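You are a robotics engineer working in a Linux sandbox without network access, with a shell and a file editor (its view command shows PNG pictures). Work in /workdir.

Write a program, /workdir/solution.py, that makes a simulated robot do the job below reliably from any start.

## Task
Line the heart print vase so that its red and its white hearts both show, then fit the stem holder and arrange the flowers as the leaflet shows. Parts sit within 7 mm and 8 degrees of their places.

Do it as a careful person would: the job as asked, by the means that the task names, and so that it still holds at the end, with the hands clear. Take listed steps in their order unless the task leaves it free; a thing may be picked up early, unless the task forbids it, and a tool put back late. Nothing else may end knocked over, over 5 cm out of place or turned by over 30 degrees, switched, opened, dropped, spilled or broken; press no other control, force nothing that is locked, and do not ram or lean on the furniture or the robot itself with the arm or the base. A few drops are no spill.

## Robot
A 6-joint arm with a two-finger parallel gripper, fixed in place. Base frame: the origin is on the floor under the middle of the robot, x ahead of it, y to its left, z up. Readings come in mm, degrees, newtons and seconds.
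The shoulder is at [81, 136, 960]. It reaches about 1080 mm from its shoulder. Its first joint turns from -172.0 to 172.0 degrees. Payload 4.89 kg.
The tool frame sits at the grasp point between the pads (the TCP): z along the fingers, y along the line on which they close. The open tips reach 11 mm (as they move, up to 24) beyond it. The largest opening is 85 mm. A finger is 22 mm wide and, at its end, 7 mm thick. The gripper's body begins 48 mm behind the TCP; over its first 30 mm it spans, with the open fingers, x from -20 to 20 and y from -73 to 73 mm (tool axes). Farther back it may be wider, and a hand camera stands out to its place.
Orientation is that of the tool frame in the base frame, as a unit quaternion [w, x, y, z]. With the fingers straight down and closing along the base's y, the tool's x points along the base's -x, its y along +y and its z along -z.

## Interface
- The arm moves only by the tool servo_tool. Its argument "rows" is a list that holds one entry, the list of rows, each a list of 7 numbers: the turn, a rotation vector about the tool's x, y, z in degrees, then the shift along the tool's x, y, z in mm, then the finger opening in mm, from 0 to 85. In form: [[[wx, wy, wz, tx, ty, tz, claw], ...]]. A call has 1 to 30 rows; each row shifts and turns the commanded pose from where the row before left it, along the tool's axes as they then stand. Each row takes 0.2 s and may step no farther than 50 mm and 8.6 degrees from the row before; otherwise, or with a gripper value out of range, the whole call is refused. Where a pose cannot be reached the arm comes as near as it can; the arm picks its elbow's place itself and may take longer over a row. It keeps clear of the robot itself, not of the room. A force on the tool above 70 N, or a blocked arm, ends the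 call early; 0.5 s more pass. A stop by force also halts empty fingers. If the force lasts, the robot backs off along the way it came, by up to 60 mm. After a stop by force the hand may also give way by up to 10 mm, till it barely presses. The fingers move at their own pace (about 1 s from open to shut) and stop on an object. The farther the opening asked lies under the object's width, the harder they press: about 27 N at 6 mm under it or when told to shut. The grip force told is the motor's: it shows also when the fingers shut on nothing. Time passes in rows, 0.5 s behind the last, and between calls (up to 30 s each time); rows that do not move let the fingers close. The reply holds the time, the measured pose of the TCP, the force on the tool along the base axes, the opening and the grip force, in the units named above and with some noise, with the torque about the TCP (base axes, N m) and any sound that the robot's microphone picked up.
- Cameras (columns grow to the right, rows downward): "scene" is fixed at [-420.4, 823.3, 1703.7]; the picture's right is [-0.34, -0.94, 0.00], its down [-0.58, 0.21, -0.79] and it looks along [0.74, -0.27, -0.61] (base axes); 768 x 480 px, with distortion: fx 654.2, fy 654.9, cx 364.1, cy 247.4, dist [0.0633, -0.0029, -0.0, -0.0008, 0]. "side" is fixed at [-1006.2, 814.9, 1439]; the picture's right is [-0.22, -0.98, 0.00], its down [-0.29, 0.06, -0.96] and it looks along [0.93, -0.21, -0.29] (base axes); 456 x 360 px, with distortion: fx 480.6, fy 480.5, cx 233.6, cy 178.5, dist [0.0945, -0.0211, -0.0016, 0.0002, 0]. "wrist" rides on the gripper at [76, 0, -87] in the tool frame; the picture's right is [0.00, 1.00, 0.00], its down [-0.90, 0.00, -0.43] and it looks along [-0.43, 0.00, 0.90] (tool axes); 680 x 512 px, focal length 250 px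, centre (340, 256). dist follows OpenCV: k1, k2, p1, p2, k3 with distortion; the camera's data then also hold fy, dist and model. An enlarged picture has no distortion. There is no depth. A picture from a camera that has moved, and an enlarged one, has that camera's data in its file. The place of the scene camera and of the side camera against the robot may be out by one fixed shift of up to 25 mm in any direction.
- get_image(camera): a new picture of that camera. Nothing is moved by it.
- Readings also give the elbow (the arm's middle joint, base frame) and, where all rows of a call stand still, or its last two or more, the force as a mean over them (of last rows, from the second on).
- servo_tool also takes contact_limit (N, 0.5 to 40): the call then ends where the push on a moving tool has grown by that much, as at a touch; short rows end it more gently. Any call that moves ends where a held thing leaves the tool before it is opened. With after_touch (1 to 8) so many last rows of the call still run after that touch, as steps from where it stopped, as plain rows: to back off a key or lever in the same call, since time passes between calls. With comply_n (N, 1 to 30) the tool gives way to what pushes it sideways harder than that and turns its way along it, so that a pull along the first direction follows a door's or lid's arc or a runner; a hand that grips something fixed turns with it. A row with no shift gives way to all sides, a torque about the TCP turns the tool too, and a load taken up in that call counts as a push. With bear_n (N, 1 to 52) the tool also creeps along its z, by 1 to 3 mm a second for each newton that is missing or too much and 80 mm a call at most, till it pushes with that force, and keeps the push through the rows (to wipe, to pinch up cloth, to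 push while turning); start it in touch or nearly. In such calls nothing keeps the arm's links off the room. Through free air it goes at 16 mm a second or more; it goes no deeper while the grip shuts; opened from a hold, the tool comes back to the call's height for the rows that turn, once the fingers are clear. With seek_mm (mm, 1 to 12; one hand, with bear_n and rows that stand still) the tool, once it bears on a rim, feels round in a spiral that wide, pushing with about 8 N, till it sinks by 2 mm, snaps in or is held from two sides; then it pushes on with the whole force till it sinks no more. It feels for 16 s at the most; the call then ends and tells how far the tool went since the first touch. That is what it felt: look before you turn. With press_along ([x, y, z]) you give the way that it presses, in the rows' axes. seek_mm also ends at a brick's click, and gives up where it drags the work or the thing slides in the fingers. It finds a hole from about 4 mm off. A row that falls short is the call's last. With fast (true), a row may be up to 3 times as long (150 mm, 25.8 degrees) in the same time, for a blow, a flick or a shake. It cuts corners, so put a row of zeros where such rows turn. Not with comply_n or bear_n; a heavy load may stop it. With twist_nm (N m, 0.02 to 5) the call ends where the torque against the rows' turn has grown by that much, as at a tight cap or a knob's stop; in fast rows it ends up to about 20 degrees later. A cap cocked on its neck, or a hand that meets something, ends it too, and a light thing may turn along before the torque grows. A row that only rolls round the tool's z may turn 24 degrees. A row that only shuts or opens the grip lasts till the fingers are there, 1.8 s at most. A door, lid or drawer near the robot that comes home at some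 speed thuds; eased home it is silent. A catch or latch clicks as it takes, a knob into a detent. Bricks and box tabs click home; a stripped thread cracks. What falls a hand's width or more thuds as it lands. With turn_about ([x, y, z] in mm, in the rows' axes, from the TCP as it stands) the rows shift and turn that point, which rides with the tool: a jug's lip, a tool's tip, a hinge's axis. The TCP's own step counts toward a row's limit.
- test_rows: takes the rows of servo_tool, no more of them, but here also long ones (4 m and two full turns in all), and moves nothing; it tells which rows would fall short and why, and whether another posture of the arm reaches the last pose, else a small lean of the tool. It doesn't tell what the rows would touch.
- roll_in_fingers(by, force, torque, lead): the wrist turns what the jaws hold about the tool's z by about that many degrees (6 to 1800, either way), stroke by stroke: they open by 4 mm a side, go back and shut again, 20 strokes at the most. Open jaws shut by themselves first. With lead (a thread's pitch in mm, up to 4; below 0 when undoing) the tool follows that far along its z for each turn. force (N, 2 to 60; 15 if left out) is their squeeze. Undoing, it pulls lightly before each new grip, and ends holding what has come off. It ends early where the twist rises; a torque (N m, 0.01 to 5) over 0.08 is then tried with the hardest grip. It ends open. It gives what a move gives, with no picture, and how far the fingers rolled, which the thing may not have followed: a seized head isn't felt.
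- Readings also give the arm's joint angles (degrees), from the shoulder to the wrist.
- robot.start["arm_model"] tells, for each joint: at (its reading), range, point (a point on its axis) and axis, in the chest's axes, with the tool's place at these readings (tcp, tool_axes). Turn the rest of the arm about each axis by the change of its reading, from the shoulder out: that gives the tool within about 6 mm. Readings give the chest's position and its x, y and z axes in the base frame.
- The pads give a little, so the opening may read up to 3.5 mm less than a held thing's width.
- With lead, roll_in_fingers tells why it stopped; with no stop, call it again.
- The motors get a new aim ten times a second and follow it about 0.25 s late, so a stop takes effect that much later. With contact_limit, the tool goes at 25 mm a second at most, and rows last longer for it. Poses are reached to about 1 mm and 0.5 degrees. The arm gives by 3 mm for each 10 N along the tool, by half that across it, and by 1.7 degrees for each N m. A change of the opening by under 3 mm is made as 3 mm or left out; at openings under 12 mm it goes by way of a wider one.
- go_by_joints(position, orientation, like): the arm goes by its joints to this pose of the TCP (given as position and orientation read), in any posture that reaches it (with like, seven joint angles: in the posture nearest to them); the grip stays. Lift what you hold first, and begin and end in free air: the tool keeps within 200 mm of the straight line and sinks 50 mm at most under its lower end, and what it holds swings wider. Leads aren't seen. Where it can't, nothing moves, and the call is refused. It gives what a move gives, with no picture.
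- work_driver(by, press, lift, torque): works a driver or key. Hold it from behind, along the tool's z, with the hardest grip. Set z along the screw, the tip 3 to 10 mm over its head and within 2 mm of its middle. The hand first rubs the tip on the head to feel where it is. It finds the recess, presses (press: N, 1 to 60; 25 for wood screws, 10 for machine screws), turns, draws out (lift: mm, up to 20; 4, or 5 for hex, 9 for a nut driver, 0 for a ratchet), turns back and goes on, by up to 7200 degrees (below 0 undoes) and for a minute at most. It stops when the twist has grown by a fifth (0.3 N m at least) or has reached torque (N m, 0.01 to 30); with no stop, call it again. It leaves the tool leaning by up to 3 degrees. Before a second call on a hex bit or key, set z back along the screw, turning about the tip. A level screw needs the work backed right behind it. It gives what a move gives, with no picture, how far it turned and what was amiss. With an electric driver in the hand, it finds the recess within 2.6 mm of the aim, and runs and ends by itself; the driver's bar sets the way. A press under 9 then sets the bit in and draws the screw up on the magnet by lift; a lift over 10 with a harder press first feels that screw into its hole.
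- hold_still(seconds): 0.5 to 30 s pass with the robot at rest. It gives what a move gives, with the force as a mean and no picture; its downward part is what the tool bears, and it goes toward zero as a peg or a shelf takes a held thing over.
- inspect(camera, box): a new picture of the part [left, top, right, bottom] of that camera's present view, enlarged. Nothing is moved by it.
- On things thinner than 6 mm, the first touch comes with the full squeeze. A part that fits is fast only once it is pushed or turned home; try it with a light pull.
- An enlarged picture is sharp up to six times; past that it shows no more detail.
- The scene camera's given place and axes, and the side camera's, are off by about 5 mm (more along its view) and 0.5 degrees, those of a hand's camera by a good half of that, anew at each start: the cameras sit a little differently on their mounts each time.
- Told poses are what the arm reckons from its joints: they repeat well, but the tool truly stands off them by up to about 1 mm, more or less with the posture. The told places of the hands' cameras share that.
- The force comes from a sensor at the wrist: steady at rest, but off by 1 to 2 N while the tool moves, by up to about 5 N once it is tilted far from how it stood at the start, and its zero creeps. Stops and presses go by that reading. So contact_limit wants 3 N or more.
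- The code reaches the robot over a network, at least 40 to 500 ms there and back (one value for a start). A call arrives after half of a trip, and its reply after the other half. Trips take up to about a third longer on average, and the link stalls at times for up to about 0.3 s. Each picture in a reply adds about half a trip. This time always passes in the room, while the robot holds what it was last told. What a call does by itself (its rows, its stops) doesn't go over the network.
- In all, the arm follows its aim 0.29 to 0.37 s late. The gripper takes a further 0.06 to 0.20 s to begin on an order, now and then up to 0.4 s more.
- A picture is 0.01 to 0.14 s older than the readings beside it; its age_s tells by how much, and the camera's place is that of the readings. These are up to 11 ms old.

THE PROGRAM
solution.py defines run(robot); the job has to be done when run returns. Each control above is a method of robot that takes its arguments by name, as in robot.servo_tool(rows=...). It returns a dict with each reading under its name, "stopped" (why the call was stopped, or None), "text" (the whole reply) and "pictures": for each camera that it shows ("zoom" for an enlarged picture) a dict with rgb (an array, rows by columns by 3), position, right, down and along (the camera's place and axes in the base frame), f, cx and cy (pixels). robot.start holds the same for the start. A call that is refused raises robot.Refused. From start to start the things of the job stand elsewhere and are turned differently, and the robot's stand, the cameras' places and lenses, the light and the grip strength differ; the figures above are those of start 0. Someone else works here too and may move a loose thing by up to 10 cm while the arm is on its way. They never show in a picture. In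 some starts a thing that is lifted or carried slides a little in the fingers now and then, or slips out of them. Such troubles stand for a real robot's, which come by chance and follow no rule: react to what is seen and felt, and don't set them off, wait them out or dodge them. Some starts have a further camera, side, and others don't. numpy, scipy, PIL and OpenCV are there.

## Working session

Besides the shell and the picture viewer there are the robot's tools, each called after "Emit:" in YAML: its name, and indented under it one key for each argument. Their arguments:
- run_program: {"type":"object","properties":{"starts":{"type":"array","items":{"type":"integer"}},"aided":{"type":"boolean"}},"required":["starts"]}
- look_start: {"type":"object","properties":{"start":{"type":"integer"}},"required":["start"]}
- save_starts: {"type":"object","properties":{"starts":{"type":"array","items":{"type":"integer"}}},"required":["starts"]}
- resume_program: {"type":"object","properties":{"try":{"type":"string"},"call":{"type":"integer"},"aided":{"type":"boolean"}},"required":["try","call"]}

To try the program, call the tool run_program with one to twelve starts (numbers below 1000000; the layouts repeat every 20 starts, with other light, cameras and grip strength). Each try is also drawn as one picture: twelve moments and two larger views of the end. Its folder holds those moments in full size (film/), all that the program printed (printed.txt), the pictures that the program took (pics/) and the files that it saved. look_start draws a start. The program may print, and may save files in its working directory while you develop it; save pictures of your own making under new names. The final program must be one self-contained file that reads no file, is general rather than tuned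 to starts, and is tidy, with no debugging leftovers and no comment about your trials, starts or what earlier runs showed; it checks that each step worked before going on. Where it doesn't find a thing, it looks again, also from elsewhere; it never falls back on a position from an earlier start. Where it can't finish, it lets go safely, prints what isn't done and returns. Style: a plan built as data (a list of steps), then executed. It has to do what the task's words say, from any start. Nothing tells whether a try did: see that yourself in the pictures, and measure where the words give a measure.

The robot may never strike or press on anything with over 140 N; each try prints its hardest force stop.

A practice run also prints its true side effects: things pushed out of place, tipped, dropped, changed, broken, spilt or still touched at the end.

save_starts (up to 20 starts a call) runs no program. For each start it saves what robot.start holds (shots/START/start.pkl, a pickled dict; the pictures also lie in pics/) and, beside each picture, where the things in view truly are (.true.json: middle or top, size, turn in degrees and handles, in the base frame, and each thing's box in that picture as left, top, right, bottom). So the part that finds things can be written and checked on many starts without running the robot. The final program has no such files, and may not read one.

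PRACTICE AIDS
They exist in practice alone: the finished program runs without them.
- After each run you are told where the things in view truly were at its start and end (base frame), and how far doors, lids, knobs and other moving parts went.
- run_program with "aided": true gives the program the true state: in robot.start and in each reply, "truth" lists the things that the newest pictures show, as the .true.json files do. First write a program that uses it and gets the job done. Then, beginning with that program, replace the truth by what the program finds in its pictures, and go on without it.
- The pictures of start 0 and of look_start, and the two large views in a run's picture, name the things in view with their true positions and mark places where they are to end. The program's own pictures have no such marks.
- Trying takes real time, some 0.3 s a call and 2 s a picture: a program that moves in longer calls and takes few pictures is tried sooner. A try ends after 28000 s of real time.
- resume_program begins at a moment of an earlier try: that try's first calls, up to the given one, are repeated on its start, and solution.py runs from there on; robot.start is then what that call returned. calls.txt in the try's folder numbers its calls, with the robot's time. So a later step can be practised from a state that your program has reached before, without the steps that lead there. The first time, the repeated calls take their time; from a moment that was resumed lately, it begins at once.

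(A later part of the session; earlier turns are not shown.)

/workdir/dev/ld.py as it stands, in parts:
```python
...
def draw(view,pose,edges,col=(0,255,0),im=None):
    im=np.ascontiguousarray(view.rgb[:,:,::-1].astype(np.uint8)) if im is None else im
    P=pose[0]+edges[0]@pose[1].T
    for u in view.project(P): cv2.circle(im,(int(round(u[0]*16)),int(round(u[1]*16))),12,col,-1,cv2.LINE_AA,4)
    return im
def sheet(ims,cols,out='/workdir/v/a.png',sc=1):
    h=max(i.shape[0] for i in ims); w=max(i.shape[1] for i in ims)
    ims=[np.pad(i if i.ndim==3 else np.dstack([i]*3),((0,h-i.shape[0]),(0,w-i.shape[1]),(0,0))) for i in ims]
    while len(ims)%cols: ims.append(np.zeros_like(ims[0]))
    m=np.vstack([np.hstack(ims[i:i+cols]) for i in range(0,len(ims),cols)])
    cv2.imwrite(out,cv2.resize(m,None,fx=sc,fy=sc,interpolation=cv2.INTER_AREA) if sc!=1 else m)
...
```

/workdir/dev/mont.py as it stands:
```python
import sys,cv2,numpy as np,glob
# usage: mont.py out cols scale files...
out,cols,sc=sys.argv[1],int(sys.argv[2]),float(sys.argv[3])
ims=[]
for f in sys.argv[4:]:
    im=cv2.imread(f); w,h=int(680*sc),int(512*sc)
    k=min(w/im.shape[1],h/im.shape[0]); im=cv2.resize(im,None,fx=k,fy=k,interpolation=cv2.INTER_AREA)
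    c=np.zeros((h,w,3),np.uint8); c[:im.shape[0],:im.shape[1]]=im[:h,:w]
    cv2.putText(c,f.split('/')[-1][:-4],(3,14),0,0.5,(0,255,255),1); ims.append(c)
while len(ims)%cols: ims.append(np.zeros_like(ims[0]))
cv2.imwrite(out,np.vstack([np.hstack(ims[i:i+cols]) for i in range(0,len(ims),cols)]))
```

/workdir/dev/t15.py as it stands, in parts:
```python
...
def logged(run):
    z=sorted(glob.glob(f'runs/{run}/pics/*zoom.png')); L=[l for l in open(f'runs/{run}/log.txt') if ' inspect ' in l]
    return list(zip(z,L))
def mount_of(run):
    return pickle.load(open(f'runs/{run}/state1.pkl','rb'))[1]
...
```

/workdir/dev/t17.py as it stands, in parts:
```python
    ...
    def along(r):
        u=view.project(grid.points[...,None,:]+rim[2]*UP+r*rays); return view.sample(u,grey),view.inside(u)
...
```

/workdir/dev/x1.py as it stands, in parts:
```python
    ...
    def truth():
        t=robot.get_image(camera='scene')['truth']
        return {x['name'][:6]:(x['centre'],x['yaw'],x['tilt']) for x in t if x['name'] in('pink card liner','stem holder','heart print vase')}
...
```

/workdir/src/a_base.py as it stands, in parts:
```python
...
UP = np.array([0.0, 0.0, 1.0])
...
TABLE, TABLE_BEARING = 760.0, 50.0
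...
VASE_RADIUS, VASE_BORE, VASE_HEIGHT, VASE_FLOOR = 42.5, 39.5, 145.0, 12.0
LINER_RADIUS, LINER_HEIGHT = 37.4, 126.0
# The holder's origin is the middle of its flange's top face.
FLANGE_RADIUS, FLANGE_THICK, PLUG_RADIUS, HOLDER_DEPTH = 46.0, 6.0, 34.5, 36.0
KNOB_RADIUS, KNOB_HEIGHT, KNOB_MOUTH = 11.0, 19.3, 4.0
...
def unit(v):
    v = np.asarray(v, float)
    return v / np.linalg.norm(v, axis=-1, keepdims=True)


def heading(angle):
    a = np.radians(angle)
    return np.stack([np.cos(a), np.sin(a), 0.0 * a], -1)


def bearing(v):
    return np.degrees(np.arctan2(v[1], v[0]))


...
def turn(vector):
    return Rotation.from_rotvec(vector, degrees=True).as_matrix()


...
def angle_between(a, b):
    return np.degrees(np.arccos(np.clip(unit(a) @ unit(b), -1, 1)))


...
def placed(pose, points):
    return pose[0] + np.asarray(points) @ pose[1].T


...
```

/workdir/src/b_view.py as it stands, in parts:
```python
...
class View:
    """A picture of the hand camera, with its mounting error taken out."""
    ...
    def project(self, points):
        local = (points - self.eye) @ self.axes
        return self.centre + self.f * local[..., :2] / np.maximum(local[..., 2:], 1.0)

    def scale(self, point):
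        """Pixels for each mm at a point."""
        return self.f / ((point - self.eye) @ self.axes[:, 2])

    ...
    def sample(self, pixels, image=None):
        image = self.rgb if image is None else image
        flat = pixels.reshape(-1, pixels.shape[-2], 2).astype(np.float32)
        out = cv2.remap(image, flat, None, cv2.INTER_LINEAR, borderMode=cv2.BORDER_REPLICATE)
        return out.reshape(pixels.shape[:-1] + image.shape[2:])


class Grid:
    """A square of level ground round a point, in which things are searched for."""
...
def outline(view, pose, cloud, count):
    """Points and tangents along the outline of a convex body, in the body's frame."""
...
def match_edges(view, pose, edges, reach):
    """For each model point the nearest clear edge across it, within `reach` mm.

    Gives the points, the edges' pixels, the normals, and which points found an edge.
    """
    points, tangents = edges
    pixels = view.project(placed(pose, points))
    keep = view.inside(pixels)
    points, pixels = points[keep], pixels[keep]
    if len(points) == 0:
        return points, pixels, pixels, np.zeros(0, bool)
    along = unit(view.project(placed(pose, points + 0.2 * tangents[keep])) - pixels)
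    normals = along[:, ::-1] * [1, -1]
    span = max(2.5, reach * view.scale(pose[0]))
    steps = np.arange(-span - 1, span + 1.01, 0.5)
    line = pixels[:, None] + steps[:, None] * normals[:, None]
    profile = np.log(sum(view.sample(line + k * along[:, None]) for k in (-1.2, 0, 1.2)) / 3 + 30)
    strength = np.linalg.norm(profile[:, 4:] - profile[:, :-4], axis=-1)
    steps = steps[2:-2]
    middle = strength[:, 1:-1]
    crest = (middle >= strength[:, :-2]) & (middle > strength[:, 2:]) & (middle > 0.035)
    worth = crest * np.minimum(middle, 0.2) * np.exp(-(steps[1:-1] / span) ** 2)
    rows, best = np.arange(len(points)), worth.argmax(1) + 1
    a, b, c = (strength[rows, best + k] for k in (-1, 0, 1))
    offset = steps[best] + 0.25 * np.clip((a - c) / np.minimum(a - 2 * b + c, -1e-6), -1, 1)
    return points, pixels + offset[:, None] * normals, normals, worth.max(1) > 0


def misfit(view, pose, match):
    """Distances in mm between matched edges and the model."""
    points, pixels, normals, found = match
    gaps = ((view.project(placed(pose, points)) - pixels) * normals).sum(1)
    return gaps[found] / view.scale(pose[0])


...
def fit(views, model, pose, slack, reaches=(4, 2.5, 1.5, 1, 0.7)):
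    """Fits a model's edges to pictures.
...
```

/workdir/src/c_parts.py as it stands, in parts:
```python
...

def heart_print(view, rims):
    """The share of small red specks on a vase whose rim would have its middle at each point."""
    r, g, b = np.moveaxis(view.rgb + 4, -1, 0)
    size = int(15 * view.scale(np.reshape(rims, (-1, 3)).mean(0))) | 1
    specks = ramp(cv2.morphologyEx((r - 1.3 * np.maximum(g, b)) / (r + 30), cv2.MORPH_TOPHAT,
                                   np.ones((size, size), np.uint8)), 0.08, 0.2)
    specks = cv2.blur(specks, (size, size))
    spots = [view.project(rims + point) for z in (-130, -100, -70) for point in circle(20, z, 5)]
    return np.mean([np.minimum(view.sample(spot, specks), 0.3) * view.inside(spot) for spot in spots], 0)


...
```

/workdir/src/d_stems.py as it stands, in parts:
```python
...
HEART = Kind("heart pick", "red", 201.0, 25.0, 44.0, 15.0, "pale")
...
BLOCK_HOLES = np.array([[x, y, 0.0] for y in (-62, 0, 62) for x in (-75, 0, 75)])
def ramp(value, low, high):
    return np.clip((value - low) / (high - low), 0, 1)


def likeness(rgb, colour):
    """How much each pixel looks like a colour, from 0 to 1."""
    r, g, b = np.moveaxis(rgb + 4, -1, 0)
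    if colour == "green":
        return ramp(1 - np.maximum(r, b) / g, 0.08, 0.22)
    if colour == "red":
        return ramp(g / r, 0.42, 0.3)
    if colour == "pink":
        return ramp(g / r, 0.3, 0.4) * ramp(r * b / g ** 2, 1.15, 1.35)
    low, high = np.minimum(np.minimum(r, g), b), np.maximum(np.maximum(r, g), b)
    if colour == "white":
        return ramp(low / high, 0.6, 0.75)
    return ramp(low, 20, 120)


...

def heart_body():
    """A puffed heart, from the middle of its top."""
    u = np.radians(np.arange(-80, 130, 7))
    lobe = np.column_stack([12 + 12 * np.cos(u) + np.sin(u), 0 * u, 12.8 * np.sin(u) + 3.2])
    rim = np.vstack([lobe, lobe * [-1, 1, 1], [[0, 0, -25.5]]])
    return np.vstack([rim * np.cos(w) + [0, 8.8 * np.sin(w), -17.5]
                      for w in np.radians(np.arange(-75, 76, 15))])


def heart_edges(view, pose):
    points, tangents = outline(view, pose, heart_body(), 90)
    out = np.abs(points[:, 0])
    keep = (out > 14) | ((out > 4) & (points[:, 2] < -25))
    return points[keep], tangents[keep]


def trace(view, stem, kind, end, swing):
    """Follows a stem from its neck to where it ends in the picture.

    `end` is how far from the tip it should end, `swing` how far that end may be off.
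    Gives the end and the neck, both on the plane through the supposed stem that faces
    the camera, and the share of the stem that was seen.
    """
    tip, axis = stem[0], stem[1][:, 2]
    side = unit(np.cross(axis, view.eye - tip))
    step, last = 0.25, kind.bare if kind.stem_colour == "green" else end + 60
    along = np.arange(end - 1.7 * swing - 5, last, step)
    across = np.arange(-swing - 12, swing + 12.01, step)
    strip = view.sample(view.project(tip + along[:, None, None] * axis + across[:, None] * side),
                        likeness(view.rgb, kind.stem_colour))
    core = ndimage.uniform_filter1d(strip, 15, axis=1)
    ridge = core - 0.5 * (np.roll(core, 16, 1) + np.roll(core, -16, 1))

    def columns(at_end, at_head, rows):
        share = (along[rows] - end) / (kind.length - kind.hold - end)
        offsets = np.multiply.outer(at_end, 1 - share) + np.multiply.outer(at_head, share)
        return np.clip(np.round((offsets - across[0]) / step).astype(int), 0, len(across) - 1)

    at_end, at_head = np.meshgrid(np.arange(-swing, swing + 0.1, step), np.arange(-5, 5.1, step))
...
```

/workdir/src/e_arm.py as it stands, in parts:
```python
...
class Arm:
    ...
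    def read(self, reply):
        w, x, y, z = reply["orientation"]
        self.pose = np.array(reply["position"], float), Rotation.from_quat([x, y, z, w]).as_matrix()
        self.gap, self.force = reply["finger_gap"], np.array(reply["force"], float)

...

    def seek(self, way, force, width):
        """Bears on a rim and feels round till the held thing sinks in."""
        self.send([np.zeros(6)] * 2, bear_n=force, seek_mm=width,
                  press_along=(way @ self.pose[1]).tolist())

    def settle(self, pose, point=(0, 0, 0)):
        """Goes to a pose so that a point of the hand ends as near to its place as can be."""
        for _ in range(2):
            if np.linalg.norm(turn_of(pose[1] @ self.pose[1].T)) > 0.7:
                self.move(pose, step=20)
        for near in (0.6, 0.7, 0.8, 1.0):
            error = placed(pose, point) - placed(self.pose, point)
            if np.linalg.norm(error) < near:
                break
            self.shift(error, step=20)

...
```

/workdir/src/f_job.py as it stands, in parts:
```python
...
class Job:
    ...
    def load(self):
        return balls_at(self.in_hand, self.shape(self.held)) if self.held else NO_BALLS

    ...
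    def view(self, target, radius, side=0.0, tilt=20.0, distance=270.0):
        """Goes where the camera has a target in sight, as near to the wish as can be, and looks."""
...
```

View /workdir/v/a.png

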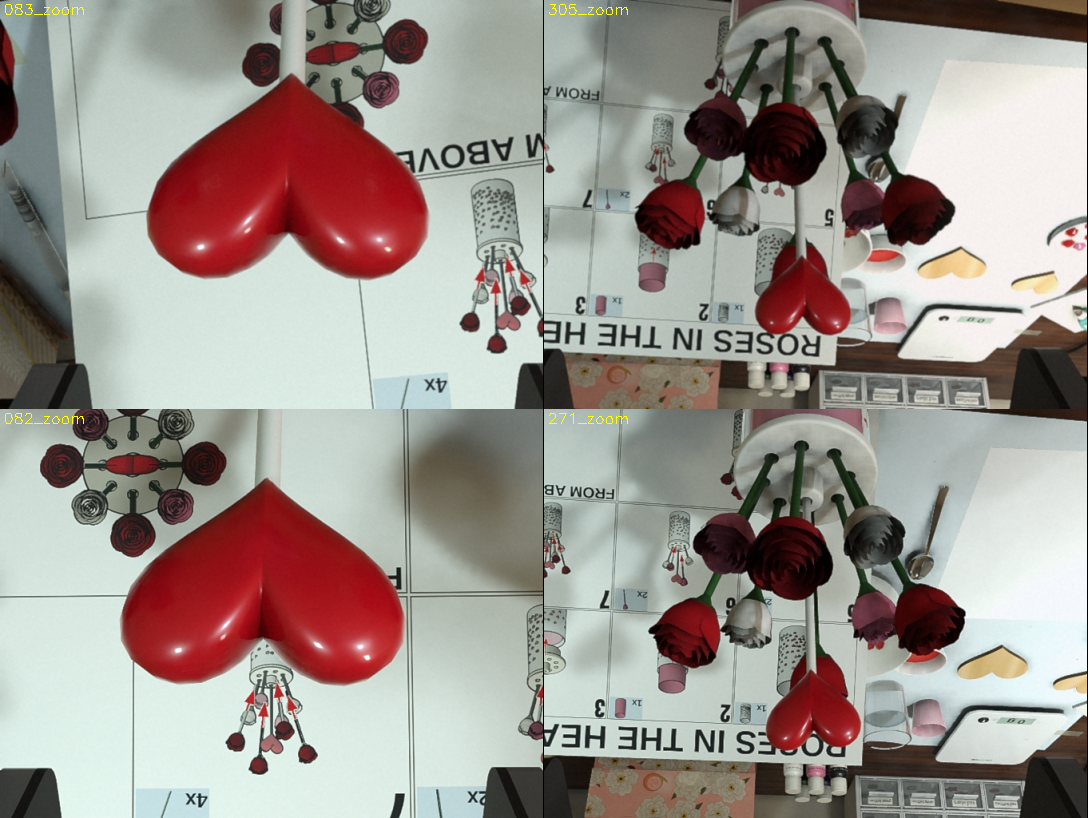

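```bash
cd /workdir && cp -r src dev/src_020 && python3 - <<'P'
import re
def sub(f,a,b,n=1):
    s=open(f).read(); assert s.count(a)==n,(f,a,s.count(a)); open(f,'w').write(s.replace(a,b))
def cut(f,a,b,new):
    s=open(f).read(); i=s.index(a); j=s.index(b,i); open(f,'w').write(s[:i]+new+s[j:])
sub('src/a_base.py','LINER_RADIUS, LINER_HEIGHT = 37.4, 126.0','LIP_RADIUS, LIP_HEIGHT = 41.5, 145.8\nLINER_RADIUS, LINER_HEIGHT = 37.4, 126.0')
sub('src/a_base.py','FLANGE_RADIUS, FLANGE_THICK, PLUG_RADIUS, HOLDER_DEPTH = 46.0, 6.0, 34.5, 36.0','FLANGE_RADIUS, FLANGE_THICK, SHOULDER_THICK, HOLDER_DEPTH = 46.0, 6.0, 6.0, 36.0')
sub('src/c_parts.py','def heart_print(','''def lip_centre(view, rim):
    """The middle of the vase's rim from the dark line on its near lip, and how clear that line is."""
    middles = Grid(rim, 6, 0.2).points + (TABLE + LIP_HEIGHT) * UP
    rays = heading(bearing(view.eye - rim) + np.arange(-84, 85, 3))
    grey = np.log(view.rgb.mean(2) + 20)
    inner, line, outer = (view.sample(view.project(middles[..., None, :] + radius * rays), grey)
                          for radius in LIP_RADIUS + np.array([-1.5, 0, 1.5]))
    darker = (np.clip(np.minimum(inner, outer) - line, -0.1, 0.4)
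              + 0.25 * np.clip(inner + outer - 2 * line, -0.1, 0.8))
    score = ndimage.gaussian_filter(darker.mean(-1), 1)
    best = np.unravel_index(score.argmax(), score.shape)
    return np.append(middles[best][:2], TABLE + VASE_HEIGHT), score[best]


def heart_print(''')
# stems
sub('src/d_stems.py','''def likeness(rgb, colour):
    """How much each pixel looks like a colour, from 0 to 1."""
    r, g, b = np.moveaxis(rgb + 4, -1, 0)
    if colour == "green":
        return ramp(1 - np.maximum(r, b) / g, 0.08, 0.22)''','''def greenness(rgb):
    r, g, b = np.moveaxis(rgb + 4, -1, 0)
    return 1 - np.maximum(r, b) / g


def likeness(rgb, colour):
    """How much each pixel looks like a colour, from 0 to 1."""
    r, g, b = np.moveaxis(rgb + 4, -1, 0)
    if colour == "green":
        return ramp(greenness(rgb), 0.08, 0.22)''')
sub('src/d_stems.py','''    strip = view.sample(view.project(tip + along[:, None, None] * axis + across[:, None] * side),
                        likeness(view.rgb, kind.stem_colour))
''','''    rgb = view.sample(view.project(tip + along[:, None, None] * axis + across[:, None] * side))
    strip = likeness(rgb, kind.stem_colour)
    if kind.stem_colour == "green":     # light from warm surroundings dulls the green
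        green = greenness(rgb)
        beside = np.percentile(green, 70, axis=1, keepdims=True)
        strip = np.maximum(strip, ramp(green, -0.15, -0.03) * ramp(green - beside, 0.1, 0.22))
''')
cut('src/d_stems.py','def heart_body','def trace','''def heart_body():
    """The puffed heart on top of its stick."""
    u = np.radians(np.arange(-80, 130, 7))
    lobe = np.column_stack([12 + 12 * np.cos(u) + np.sin(u), 0 * u, 12.8 * np.sin(u) + 3.2])
    rim = np.vstack([lobe, lobe * [-1, 1, 1], [[0, 0, -25.5]]])
    return np.vstack([rim * np.cos(w) + [0, 8.8 * np.sin(w), HEART.length - 17.5]
                      for w in np.radians(np.arange(-75, 76, 15))])


def heart_edges(view, pose):
    points, tangents = outline(view, pose, heart_body(), 90)
    out = np.abs(points[:, 0])
    keep = (out > 14) | ((out > 4) & (points[:, 2] < HEART.length - 25))
    return points[keep], tangents[keep]


''')
sub('src/b_view.py','    span = max(2.5, reach * view.scale(pose[0]))','    span = max(2.5, reach * view.scale(placed(pose, points.mean(0))))')
sub('src/b_view.py','''    gaps = ((view.project(placed(pose, points)) - pixels) * normals).sum(1)
    return gaps[found] / view.scale(pose[0])''','''    points = placed(pose, points)
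    return (((view.project(points) - pixels) * normals).sum(1) / view.scale(points))[found]''')
cut('src/e_arm.py','    def seek(','    def settle','')
P
cat > dev/t19.py <<'P'
import sys; sys.path.insert(0,'dev')
from t15 import *
for s in (3,4,6,7,10):
    run=f'020_start{s}'; m=mount_of(run); L=logged(run); t=truth(s,'heart pick')
    k=[i for i,(f,l) in enumerate(L) if 'see_standing' in l][0]; v=View(load(L[k][0]),m,None)
    st=[l for l in open(f'runs/{run}/log.txt') if 'find_block' in l][1]
    c=np.array(re.search(r'\[(.*?)\]',st).group(1).split(),float); yaw=float(re.search(r'yaw (\S+)',st).group(1))
    B=(c,turn(yaw*UP)); tip=min(placed(B,BLOCK_HOLES),key=lambda p:np.linalg.norm(p[:2]-t['centre'][:2]))
    out=[]
    for dy in (-8,0,8):
        p,q=fit([v],heart_edges,(tip,turn((yaw+dy)*UP)),(1.5,1.5,.5,1.5,1.5,8),(6,4,2.5,1.5,1,.7))
        out.append(f"{bearing(p[1][:,0])-t['yaw']:5.1f} q{q:.2f}")
    print(s,out,'mid',placed(p,100.5*UP)-t['centre'],'tilt %.1f'%angle_between(p[1][:,2],UP),t['tilt'],'block yaw err',yaw-t['yaw'])
P
python3 dev/t19.py
```

```text
3 [' -6.0 q0.84', ' -4.2 q0.84', '  4.7 q0.90'] mid [ 0.09 -1.41 -0.62] tilt 1.3 1 block yaw err 0.0
4 [' -2.3 q0.94', '  1.1 q0.91', '  5.3 q0.92'] mid [ 0.41 -0.99  0.47] tilt 0.7 1 block yaw err 0.0
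6 [' -3.3 q0.87', ' -3.1 q0.87', '  7.3 q0.92'] mid [-1.87 -0.4  -0.14] tilt 1.6 1 block yaw err 0.0
7 [' -5.8 q0.78', '  6.0 q0.86', '  6.8 q0.86'] mid [-0.11 -1.67 -0.36] tilt 1.0 1 block yaw err 0.0
10 [' -4.0 q0.89', '  3.3 q0.81', '  3.1 q0.86'] mid [-1.51  0.15 -0.3 ] tilt 1.5 1 block yaw err 0.0
```

```bash
cd /workdir && sed -i 's/(6,4,2.5,1.5,1,.7))/(6,5,4,4,4,4))/' dev/t19.py && cat >> dev/t19.py <<'P'
    ims=globals().setdefault('ims',[]); p,q=fit([v],heart_edges,(tip,turn((yaw)*UP)),(1.5,1.5,.5,1.5,1.5,.01),(6,4,3,2))
    ims.append(draw(v,p,heart_edges(v,p))[60:400,140:540])
sheet(ims,3)
P
python3 dev/t19.py
```

```text
3 [' -2.8 q0.73', '  0.0 q0.73', '  3.6 q0.70'] mid [ 0.27 -1.74 -0.13] tilt 0.9 1 block yaw err 0.0
4 [' -3.1 q0.65', ' -0.4 q0.72', '  4.2 q0.65'] mid [ 0.53 -0.43  0.1 ] tilt 1.0 1 block yaw err 0.0
6 [' -1.5 q0.58', '  0.1 q0.61', '  3.5 q0.69'] mid [-1.25  0.04 -0.18] tilt 1.1 1 block yaw err 0.0
7 [' -2.4 q0.67', '  1.2 q0.68', '  3.2 q0.70'] mid [-0.14 -1.3  -0.1 ] tilt 0.8 1 block yaw err 0.0
10 [' -1.0 q0.75', '  2.0 q0.68', '  2.7 q0.70'] mid [-0.52 -0.39  0.09] tilt 0.8 1 block yaw err 0.0
```

View /workdir/v/a.png

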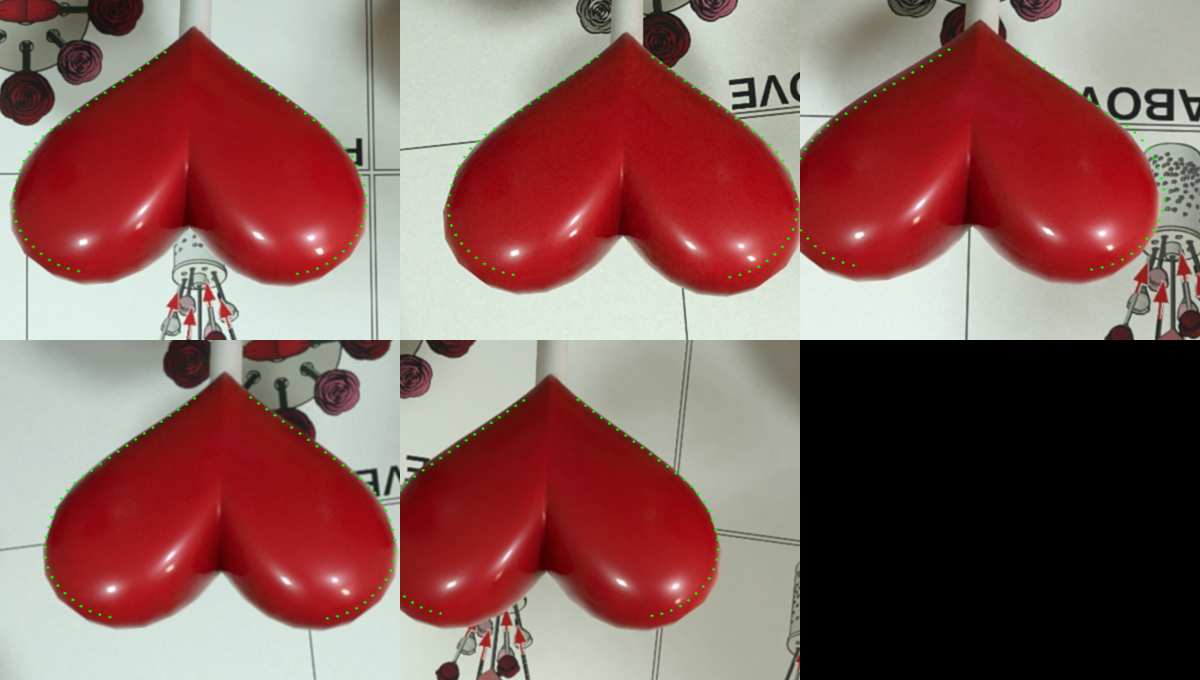

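```bash
cd /workdir && cat > dev/t20.py <<'P'
import sys; sys.path.insert(0,'dev')
from t15 import *
D=[]
for s in (3,4,6,7,10):
    run=f'020_start{s}'; m=mount_of(run); L=logged(run); t=truth(s,'heart pick')
    k=[i for i,(f,l) in enumerate(L) if 'see_standing' in l][0]; v=View(load(L[k][0]),m,None)
    st=[l for l in open(f'runs/{run}/log.txt') if 'find_block' in l][1]
    c=np.array(re.search(r'\[(.*?)\]',st).group(1).split(),float); yaw=float(re.search(r'yaw (\S+)',st).group(1))
    B=(c,turn(yaw*UP)); tip=min(placed(B,BLOCK_HOLES),key=lambda p:np.linalg.norm(p[:2]-t['centre'][:2]))
    p,q=fit([v],heart_edges,(tip,turn((yaw)*UP)),(1.5,1.5,.5,1.5,1.5,.01),(6,4,3,2))
    mask=(likeness(v.rgb,'red')>.5)|((v.rgb[...,0]>1.8*v.rgb[...,1])&(v.rgb[...,0]>90))
    mask=ndimage.binary_opening(ndimage.binary_fill_holes(mask),iterations=3); lab,_=ndimage.label(mask); u=v.project(placed(p,185*UP+[10,0,0])).astype(int)
    D.append((v,tip,yaw,p,t))
def body(x):
    cx,rx,rz,sk,th,bot,zc,e=x
    u=np.radians(np.arange(-80,130,7))
    lobe=np.column_stack([cx+rx*np.cos(u)+sk*np.sin(u),0*u,rz*np.sin(u)+16.5-rz])
    rim=np.vstack([lobe,lobe*[-1,1,1],[[0,0,bot]]])
    return np.vstack([(rim-[0,0,zc])*np.cos(w)+[0,th*np.sin(w),HEART.length-17.5+zc] for w in np.radians(np.arange(-75,76,15))])
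X=np.array([12,12,12.8,1,8.8,-25.5,0,0.]); poses=[d[3] for d in D]
for it in range(5):
    heart_body=lambda:body(X)
    pts=[]
    for (v,*_),p in zip(D,poses):
        m=match_edges(v,p,heart_edges(v,p),2.5 if it<2 else 1.2); pts.append(m[1][m[3]])
    def res(x):
        out=[(x[:8]-[12,12,12.8,1,8.8,-25.5,0,0])*.1]
        for i,((v,*_),p) in enumerate(zip(D,poses)):
            d=x[8+3*i:11+3*i]; q=(p[0]+[0,0,d[2]],turn([d[0],d[1],0])@p[1])
            px=v.project(placed(q,body(x[:8]))); h=cv2.convexHull(px.astype(np.float32),returnPoints=False)[:,0]; P=px[h]; T=unit(np.roll(P,-1,0)-P); N=T[:,::-1]*[1,-1]
            out+=[((pts[i][:,None]-P)*N).sum(-1).max(1)/6,d*[.3,.3,1.5]]
        return np.concatenate(out)
    r=least_squares(res,np.append(X,np.zeros(15)),loss='soft_l1',f_scale=.2,diff_step=None,x_scale=1,max_nfev=20)
    X=r.x[:8]; poses=[(p[0]+[0,0,d[2]],turn([d[0],d[1],0])@p[1]) for p,d in zip(poses,r.x[8:].reshape(-1,3))]
    print(X,np.median(np.abs(r.fun)))
heart_body=lambda:body(X)
for v,tip,yaw,p,t in D:
  for reaches in ((6,4,2.5,1.5,1,.7),(6,4,3,2,2,2)):
    out=[]
    for dy in (-12,0,12):
        p,q=fit([v],heart_edges,(tip,turn((yaw+dy)*UP)),(1.5,1.5,.5,1.5,1.5,15),reaches)
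        out.append(f"{bearing(p[1][:,0])-t['yaw']:5.1f} q{q:.2f}")
    print(out,'mid',placed(p,100.5*UP)-t['centre'],'tilt %.1f'%angle_between(p[1][:,2],UP))
P
python3 dev/t20.py
```

```text
[ 10.99  13.2   15.02   2.23   7.91 -27.38   1.02  -0.  ] 0.137472573701162
[  8.08  15.46  17.26   4.65   6.38 -28.21   9.1   -0.  ] 0.1735318881138305
[ 11.41  12.42  14.43   2.53   6.99 -27.77  12.65  -0.  ] 0.21248712506547474
[ 11.35  12.57  15.25   2.48   6.58 -27.56  12.29  -0.  ] 0.1469890834878882
[  8.29  15.3   16.78   4.46   6.76 -27.81  12.05  -0.  ] 0.14305509807361952
[' -5.9 q0.86', ' -4.2 q0.84', '  4.3 q0.87'] mid [ 0.2  -1.33 -0.76] tilt 1.2
[' -5.7 q0.76', ' -5.7 q0.75', '  4.8 q0.81'] mid [ 0.26 -1.89 -0.3 ] tilt 1.0
[' -8.0 q0.85', '  1.1 q0.91', '  5.3 q0.94'] mid [ 0.31 -0.89  0.46] tilt 0.7
[' -7.3 q0.73', '  0.7 q0.81', '  5.4 q0.78'] mid [ 0.1  -0.74  0.39] tilt 0.9
[' -4.2 q0.86', ' -3.1 q0.85', '  7.2 q0.90'] mid [-1.91 -0.57 -0.16] tilt 1.6
[' -4.2 q0.74', ' -3.2 q0.76', '  5.6 q0.81'] mid [-1.36 -0.48 -0.01] tilt 1.2
[' -6.6 q0.79', '  6.7 q0.87', '  6.8 q0.86'] mid [-0.08 -1.64 -0.36] tilt 0.9
[' -5.1 q0.70', '  5.8 q0.76', '  6.2 q0.79'] mid [-0.02 -1.55 -0.26] tilt 0.9
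[' -1.8 q0.92', '  3.3 q0.81', '  3.0 q0.86'] mid [-1.5  -1.07  0.4 ] tilt 1.3
[' -1.8 q0.80', '  3.3 q0.75', '  5.0 q0.79'] mid [-0.6  -0.89  0.25] tilt 0.9
```

```bash
cd /workdir && sed -i 's/^    heart_body=lambda/    t15.heart_body=lambda/; s/^heart_body=lambda/t15.heart_body=lambda/; s/^D=\[\]/import t15; D=[]/' dev/t20.py && python3 dev/t20.py
```

```text
[ 10.9   13.33  14.98   2.21   8.   -27.61   0.76  -0.  ] 0.12326845489451561
[ 10.44  13.72  15.53   2.67   7.88 -27.8   -0.17  -0.  ] 0.10407290767206605
[ 11.2   13.06  15.5    2.21   6.72 -28.35  -0.75  -0.  ] 0.1062979130621926
[ 10.3   13.99  16.3    2.61   5.38 -29.15   1.29   0.  ] 0.10570719273210945
[  9.95  14.26  16.64   2.97   4.98 -29.3    3.    -0.  ] 0.09591338326759616
['  0.1 q1.00', '  0.1 q1.00', '  0.1 q1.00'] mid [ 1.35 -0.77  0.13] tilt 0.9
['  0.2 q1.00', '  0.2 q1.00', '  0.2 q1.00'] mid [ 1.32 -0.54 -0.05] tilt 1.1
[' -0.3 q0.97', ' -0.3 q0.98', '  1.5 q0.70'] mid [-1.96  1.24  0.71] tilt 1.0
[' -0.6 q0.95', ' -0.0 q0.92', '  2.6 q0.58'] mid [-2.19  1.08  0.17] tilt 0.6
['  0.7 q0.92', '  0.9 q0.95', '  1.0 q1.00'] mid [-0.96  1.24 -0.32] tilt 1.7
['  0.8 q0.97', '  1.0 q1.00', '  0.9 q1.00'] mid [-0.39  1.27 -0.45] tilt 1.4
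[' -0.2 q1.00', ' -0.2 q1.00', ' -0.1 q1.00'] mid [ 1.27 -0.06 -0.31] tilt 1.1
[' -0.3 q1.00', ' -0.3 q1.00', ' -0.1 q1.00'] mid [ 1.33 -0.1  -0.35] tilt 1.1
[' -0.4 q1.00', ' -0.4 q1.00', '  1.2 q0.92'] mid [-0.59  1.14  0.47] tilt 1.7
[' -0.4 q0.98', ' -0.4 q0.98', '  0.8 q0.89'] mid [-0.03  0.95  0.3 ] tilt 1.4
```

```bash
cd /workdir && python3 - <<'P'
f='src/d_stems.py'; s=open(f).read()
i=s.index('def heart_body'); j=s.index('def heart_edges')
s=s[:i]+'''def heart_body():
    """The puffed heart on top of its stick."""
    u = np.radians(np.arange(-80, 130, 7))
    lobe = np.column_stack([10.6 + 13.6 * np.cos(u) + 2.5 * np.sin(u), 0 * u, 1 + 15.4 * np.sin(u)])
    rim = np.vstack([lobe, lobe * [-1, 1, 1], [[0, 0, -27.8]]])
    return np.vstack([rim * np.cos(w) + [0, 7.9 * np.sin(w), HEART.length - 17.5]
                      for w in np.radians(np.arange(-75, 76, 15))])


'''+s[j:]
open(f,'w').write(s)
P
sed -i 's/(6,5,4,4,4,4))/(6,4,2.5,1.5,1))/; s/1.5,1.5,8)/1.5,1.5,15)/; s/(-8,0,8)/(-15,0,15)/' dev/t19.py; python3 dev/t19.py
```

```text
3 ['  0.4 q0.98', '  0.4 q1.00', '  0.4 q0.98'] mid [ 0.62 -1.1   0.27] tilt 1.1 1 block yaw err 0.0
4 [' -0.5 q0.92', '  0.4 q0.95', '  7.0 q0.59'] mid [-1.43  1.13 -0.32] tilt 0.3 1 block yaw err 0.0
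6 [' -0.2 q0.97', '  1.3 q0.89', '  1.2 q0.92'] mid [-0.88  0.95 -0.04] tilt 1.2 1 block yaw err 0.0
7 ['  0.1 q1.00', '  0.1 q1.00', '  0.2 q1.00'] mid [ 0.51 -0.46 -0.06] tilt 1.1 1 block yaw err 0.0
10 [' -0.9 q0.95', ' -0.8 q0.92', '  0.8 q0.91'] mid [-0.85  0.33  0.68] tilt 1.5 1 block yaw err 0.0
```

```bash
cd /workdir && python3 - <<'P'
import re,glob,numpy as np
np.set_printoptions(precision=1,suppress=True)
for s in (3,4,6,7,10):
    out=[]; L=open(f'runs/020_start{s}/log.txt').read().split('\n')
    for i,l in enumerate(L):
        if 'look<plant' in l and 'trace' in L[i+1]:
            v=np.array(re.search(r'\[(.*?)\]',L[i+2]).group(1).split(),float); out.append(f"{np.linalg.norm(v):.1f}/{L[i+1].split('seen=')[1][:4]}")
    print(s,*out)
    out=[]
    for i,l in enumerate(L):
        if 'feel<plant' in l and 'feel<plant' in L[i+1]:
            P=lambda l:np.array(re.search(r'\[(.*?)\]',l).group(1).split(),float)
            out.append(f"{np.linalg.norm(P(L[i+1])-P(L[i-1]))-5:.1f}{'s' if 'stopped' in L[i+1] else '-'}")
        elif 'feel<plant' in l and 'stopped' in l and 'feel<plant' not in L[i-1]: out.append('MISS')
    print('   depth',*out)
P
awk '/=== step 7/,/=== step 8/' runs/020_start6/log.txt | cut -c1-170 | grep -v "route\|inspect" | tail -32
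```

```text
3 0.3/1.00 0.0/1.00 0.2/1.00 0.5/1.00 81.0/0.00 0.8/1.00 0.0/1.00 1.5/1.00
   depth 38.6s 33.5s 33.1s 33.7s 33.1s 33.7s 33.1s 34.2s 33.8s
4 1.3/1.00 0.2/1.00 1.3/1.00
   depth 39.1s 35.3s 35.0s 34.1s
6 0.5/1.00 0.5/1.00 0.4/1.00 0.8/1.00 5.8/1.00 19.5/1.00 7.8/0.97 0.5/1.00 0.7/1.00
   depth 37.1s 33.0s 33.5s 32.9s 32.6s MISS 36.5s 34.3s 33.5s 33.0s
7 0.6/1.00 0.5/1.00 0.8/1.00 0.5/1.00 0.6/1.00 0.9/1.00 71.0/0.99 0.8/1.00 0.1/1.00 1.6/1.00
   depth 39.1s 33.9s 32.3s 33.6s 21.3s 22.1s 24.8s 33.6s 36.1s 34.1s 32.3s
10 0.0/1.00 0.6/1.00 0.7/1.00 1.2/1.00 1.3/1.00 0.8/0.97 0.9/1.00 4.7/0.99
   depth 39.5s 35.1s 34.7s 34.8s 34.0s 34.0s 34.3s 34.6s 34.9s
=== step 7 plant ['pink rosebud', 315] after call 137 wall 430s cpu 13s
138  232.2 travel<take_stem<plant             20 [649.1 494.  942.2] F [ 0.4  0.9 -0.8] g 45.3 0.1  
       > trace pink rosebud end[ 0.4 -1.2 33.9] head[  0.8  -2.4 123. ] seen=0.99 
140  233.4 settle<take_stem<plant             1 [648.1 491.7 942.2] F [ 0.3  1.1 -1. ] g 45.3 0.1  
141  236.1 feel<take_stem<plant               10 [648.2 492.  897.1] F [ 0.7  1.2 -1. ] g 45.3 0.1  
       > trace pink rosebud end[-0.  -0.  33.3] head[ -0.1   0.2 123. ] seen=0.99 
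143  239.1 grip<take_stem<plant               3 [648.2 492.  897.3] F [ 0.8  1.4 -1.5] g 23.9 15.0  
144  241.2 take_stem<plant                    7 [647.6 491.8 948.8] F [ 0.3  1.5 -1.6] g 23.9 15.1  
       > take_stem pink rosebud 315 lean 25 (0.8s)
145  244.4 travel<see_held_stem<plant         11 [ 404.8  542.  1063.2] F [-2.5  0.1  0.9] g 23.9 14.8  
       > trace pink rosebud end[-0.1  0.2 -0.1] head[  0.1  -0.2 123. ] seen=1.00 
       > tip_seen [0.8 1.2 0.3] 
       > see_held_stem in hand [ 51.5   1.  124.2] axis [-23.7  -0.6 -52.2] | at [399.3 587.6 936.8] mid [ 403.7  566.2 1000.7] true [([404.0, 566.0, 1000.0], 26.0, 19, [
147  246.5 travel<plant                       5 [ 553.5  589.  1050.8] F [-2.2  0.5  0.9] g 23.7 15.3  
       > trace pink rosebud end[-0.1  0.2 -3.7] head[ -0.2   0.5 123. ] seen=1.00 
       > tip_seen [-0.7 -0.4 -0.1] 
       > fit holder_edges [537.7 664.  911.6] d[-0.8  0.8  0.6] turn[ 0.1 -0.1 -0.1] q=0.90 
       > fit holder_edges [537.8 664.1 911.6] d[ 1.  -0.5  0.5] turn[ 0.1 -0.1 -0.8] q=0.89 
149  247.7 settle<plant                       1 [ 550.5  594.2 1043.8] F [-1.8  0.   1.1] g 23.7 14.8  
150  248.7 settle<plant                       1 [ 551.8  593.2 1042.6] F [-2.2  0.1  1. ] g 23.7 15.0  
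151  249.6 settle<plant                       1 [ 551.9  593.3 1043.7] F [-2.2  0.   0.8] g 23.7 15.1  
152  251.9 feel<plant                         8 [ 550.6  597.3 1030.7] F [-2.5  0.2  0.7] g 23.7 14.9  
153  254.8 feel<plant                         11 [ 549.4  604.2 1007.8] F [-1.8  0.3  1.4] g 23.7 15.0 stopped in row 11: the force on the tool changed by as much as was 
154  256.5 grip<let_go<plant                  3 [ 549.4  604.2 1007.8] F [-1.8  0.3  1.1] g 41.6 0.1  
155  257.9 let_go<plant                       3 [ 553.   590.8 1050.9] F [-2.9  0.4  0.9] g 41.6 0.0  
=== step 8 plant ['red rose', 90] after call 155 wall 466s cpu 14s
```

```bash
cd /workdir && awk '/=== step 8/,/=== step 10/' runs/020_start6/log.txt | cut -c1-200 | grep -v "route\|settle" | sed -n '9,48p'; python3 - <<'P'
import sys; sys.path.insert(0,'/workdir/dev')
import os; os.chdir('/workdir')
from t15 import *
fs=[f for f,l in logged('020_start6') if 160<int(l.split()[0])<196 and ('look<see_held_stem' in l or 'look<plant' in l)]
import subprocess
subprocess.run(['python3','dev/mont.py','v/a.png','3','0.7']+fs[:6])
P
```

```text
163  269.3 take_stem<plant                    7 [597.1 537.  982.5] F [-1.6  0.7  0.1] g 28.3 19.6  
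       > take_stem red rose 90 lean 31 
164  271.9 travel<see_held_stem<plant         7 [ 417.5  625.3 1098.4] F [ 0.   1.1 -0.4] g 28.3 18.6  
165        look<see_held_stem<plant           inspect [255, 116, 418, 238]
       > trace red rose end[ 0.2  0.1 -1.1] head[  0.  -0. 157.] seen=1.00 
       > tip_seen [ 0.8  0.3 -0.2] 
       > see_held_stem in hand [ 79.8   0.7 148.8] axis [-29.   -0.1 -49.4] | at [397.2 584.7 935.7] mid [ 409.7  607.2 1016.2] true [([411.0, 607.0, 1016.0], -64.0, 19, [928.0, 1104.0])] 
166  276.1 travel<plant                       12 [ 574.8  731.  1088.1] F [-0.4  0.8 -0.2] g 28.3 19.4  
167        look<plant                         inspect [178, 13, 478, 238]
       > trace red rose end[-5.1 -1.4  1.6] head[  0.2   0.1 157. ] seen=1.00 
       > tip_seen [-1.6  5.5 -1.1] 
       > fit holder_edges [538.3 664.  910.9] d[ 0.6 -0.  -0.1] turn[ 0.  -0.   0.3] q=0.80 
       > fit holder_edges [538.3 664.  910.9] d[ 0.8  0.2 -0.1] turn[ 0.  -0.  -0.7] q=0.81 
171  281.1 feel<plant                         8 [ 573.3  725.9 1073.4] F [-0.5  0.9 -0.3] g 28.3 18.5 stopped in row 7: the force on the tool changed by as much as was aske 
172  282.3 plant                              2 [ 574.9  730.7 1086.6] F [-0.8  0.7 -0.9] g 28.3 18.8  
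173  286.9 travel<see_held_stem<plant         14 [ 419.4  625.3 1098.9] F [-0.7  0.8 -0.2] g 28.3 19.0  
174        look<see_held_stem<plant           inspect [256, 116, 417, 238]
       > trace red rose end[-6.3 -1.7  0.4] head[ -0.5  -0.1 157. ] seen=1.00 
       > tip_seen [-3.  6. -1.] 
       > see_held_stem in hand [ 78.2   7.2 149.6] axis [-28.5  -2.3 -49.7] | at [394.2 590.9 935.4] mid [ 409.1  610.3 1016.3] true [([409.0, 611.0, 1019.0], -64.0, 18, [931.0, 1106.0])] (1.0s)
175  291.4 travel<plant                       10 [ 576.1  731.  1086.9] F [-0.7  0.8 -0.3] g 28.3 19.4  
176        look<plant                         inspect [192, 17, 486, 239]
       > trace red rose end[ 0.7  0.2 27.6] head[  0.7   0.2 157. ] seen=1.00 
       > tip_seen [15.5 11.  -4.3] 
       > fit holder_edges [538.3 664.  911.7] d[ 0.  -0.1  0.7] turn[ 0. -0. -0.] q=0.81 
       > fit holder_edges [538.3 664.  911.7] d[0.2 0.1 0.7] turn[ 0.  -0.  -0.7] q=0.80 
179  296.8 feel<plant                         8 [ 571.9  724.7 1066.7] F [-0.6  1.  -0.4] g 28.3 19.3  
180  300.0 feel<plant                         11 [ 567.2  716.5 1040.3] F [ 0.2  1.2 -0.3] g 28.3 18.7 stopped in row 11: the force on the tool changed by as much as was ask 
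181  301.8 grip<let_go<plant                  3 [ 567.2  716.5 1040.3] F [-0.3  1.1 -0.6] g 48.1 0.1  
182  303.3 let_go<plant                       4 [ 574.6  729.1 1082.2] F [-0.1  0.7 -0.6] g 48.1 0.0  
=== step 9 plant ['red rose', 0] after call 182 wall 527s cpu 18s
183  307.8 travel<take_stem<plant             16 [701.3 436.  975.5] F [-1.6  1.3 -0.7] g 52.0 0.1  
184        look<see_standing<take_stem        inspect [220, 81, 447, 252]
       > trace red rose end[ 1.2 -0.3 33.4] head[  1.7  -0.5 157. ] seen=1.00 
186  311.7 feel<take_stem<plant               10 [702.8 434.6 929.6] F [-1.8  1.5 -0.3] g 52.0 0.0  
187        look<see_standing<take_stem        inspect [190, 120, 476, 336]
       > trace red rose end[-0.2  0.1 33.6] head[ -0.2   0.1 157. ] seen=1.00 
189  314.9 grip<take_stem<plant               3 [701.1 435.  930.3] F [-1.4  1.   2.1] g 28.3 19.1  
190  317.1 take_stem<plant                    7 [701.8 435.5 981.7] F [-1.5  1.4 -0.7] g 28.3 19.0  
       > take_stem red rose 0 lean 37 (0.6s)
```

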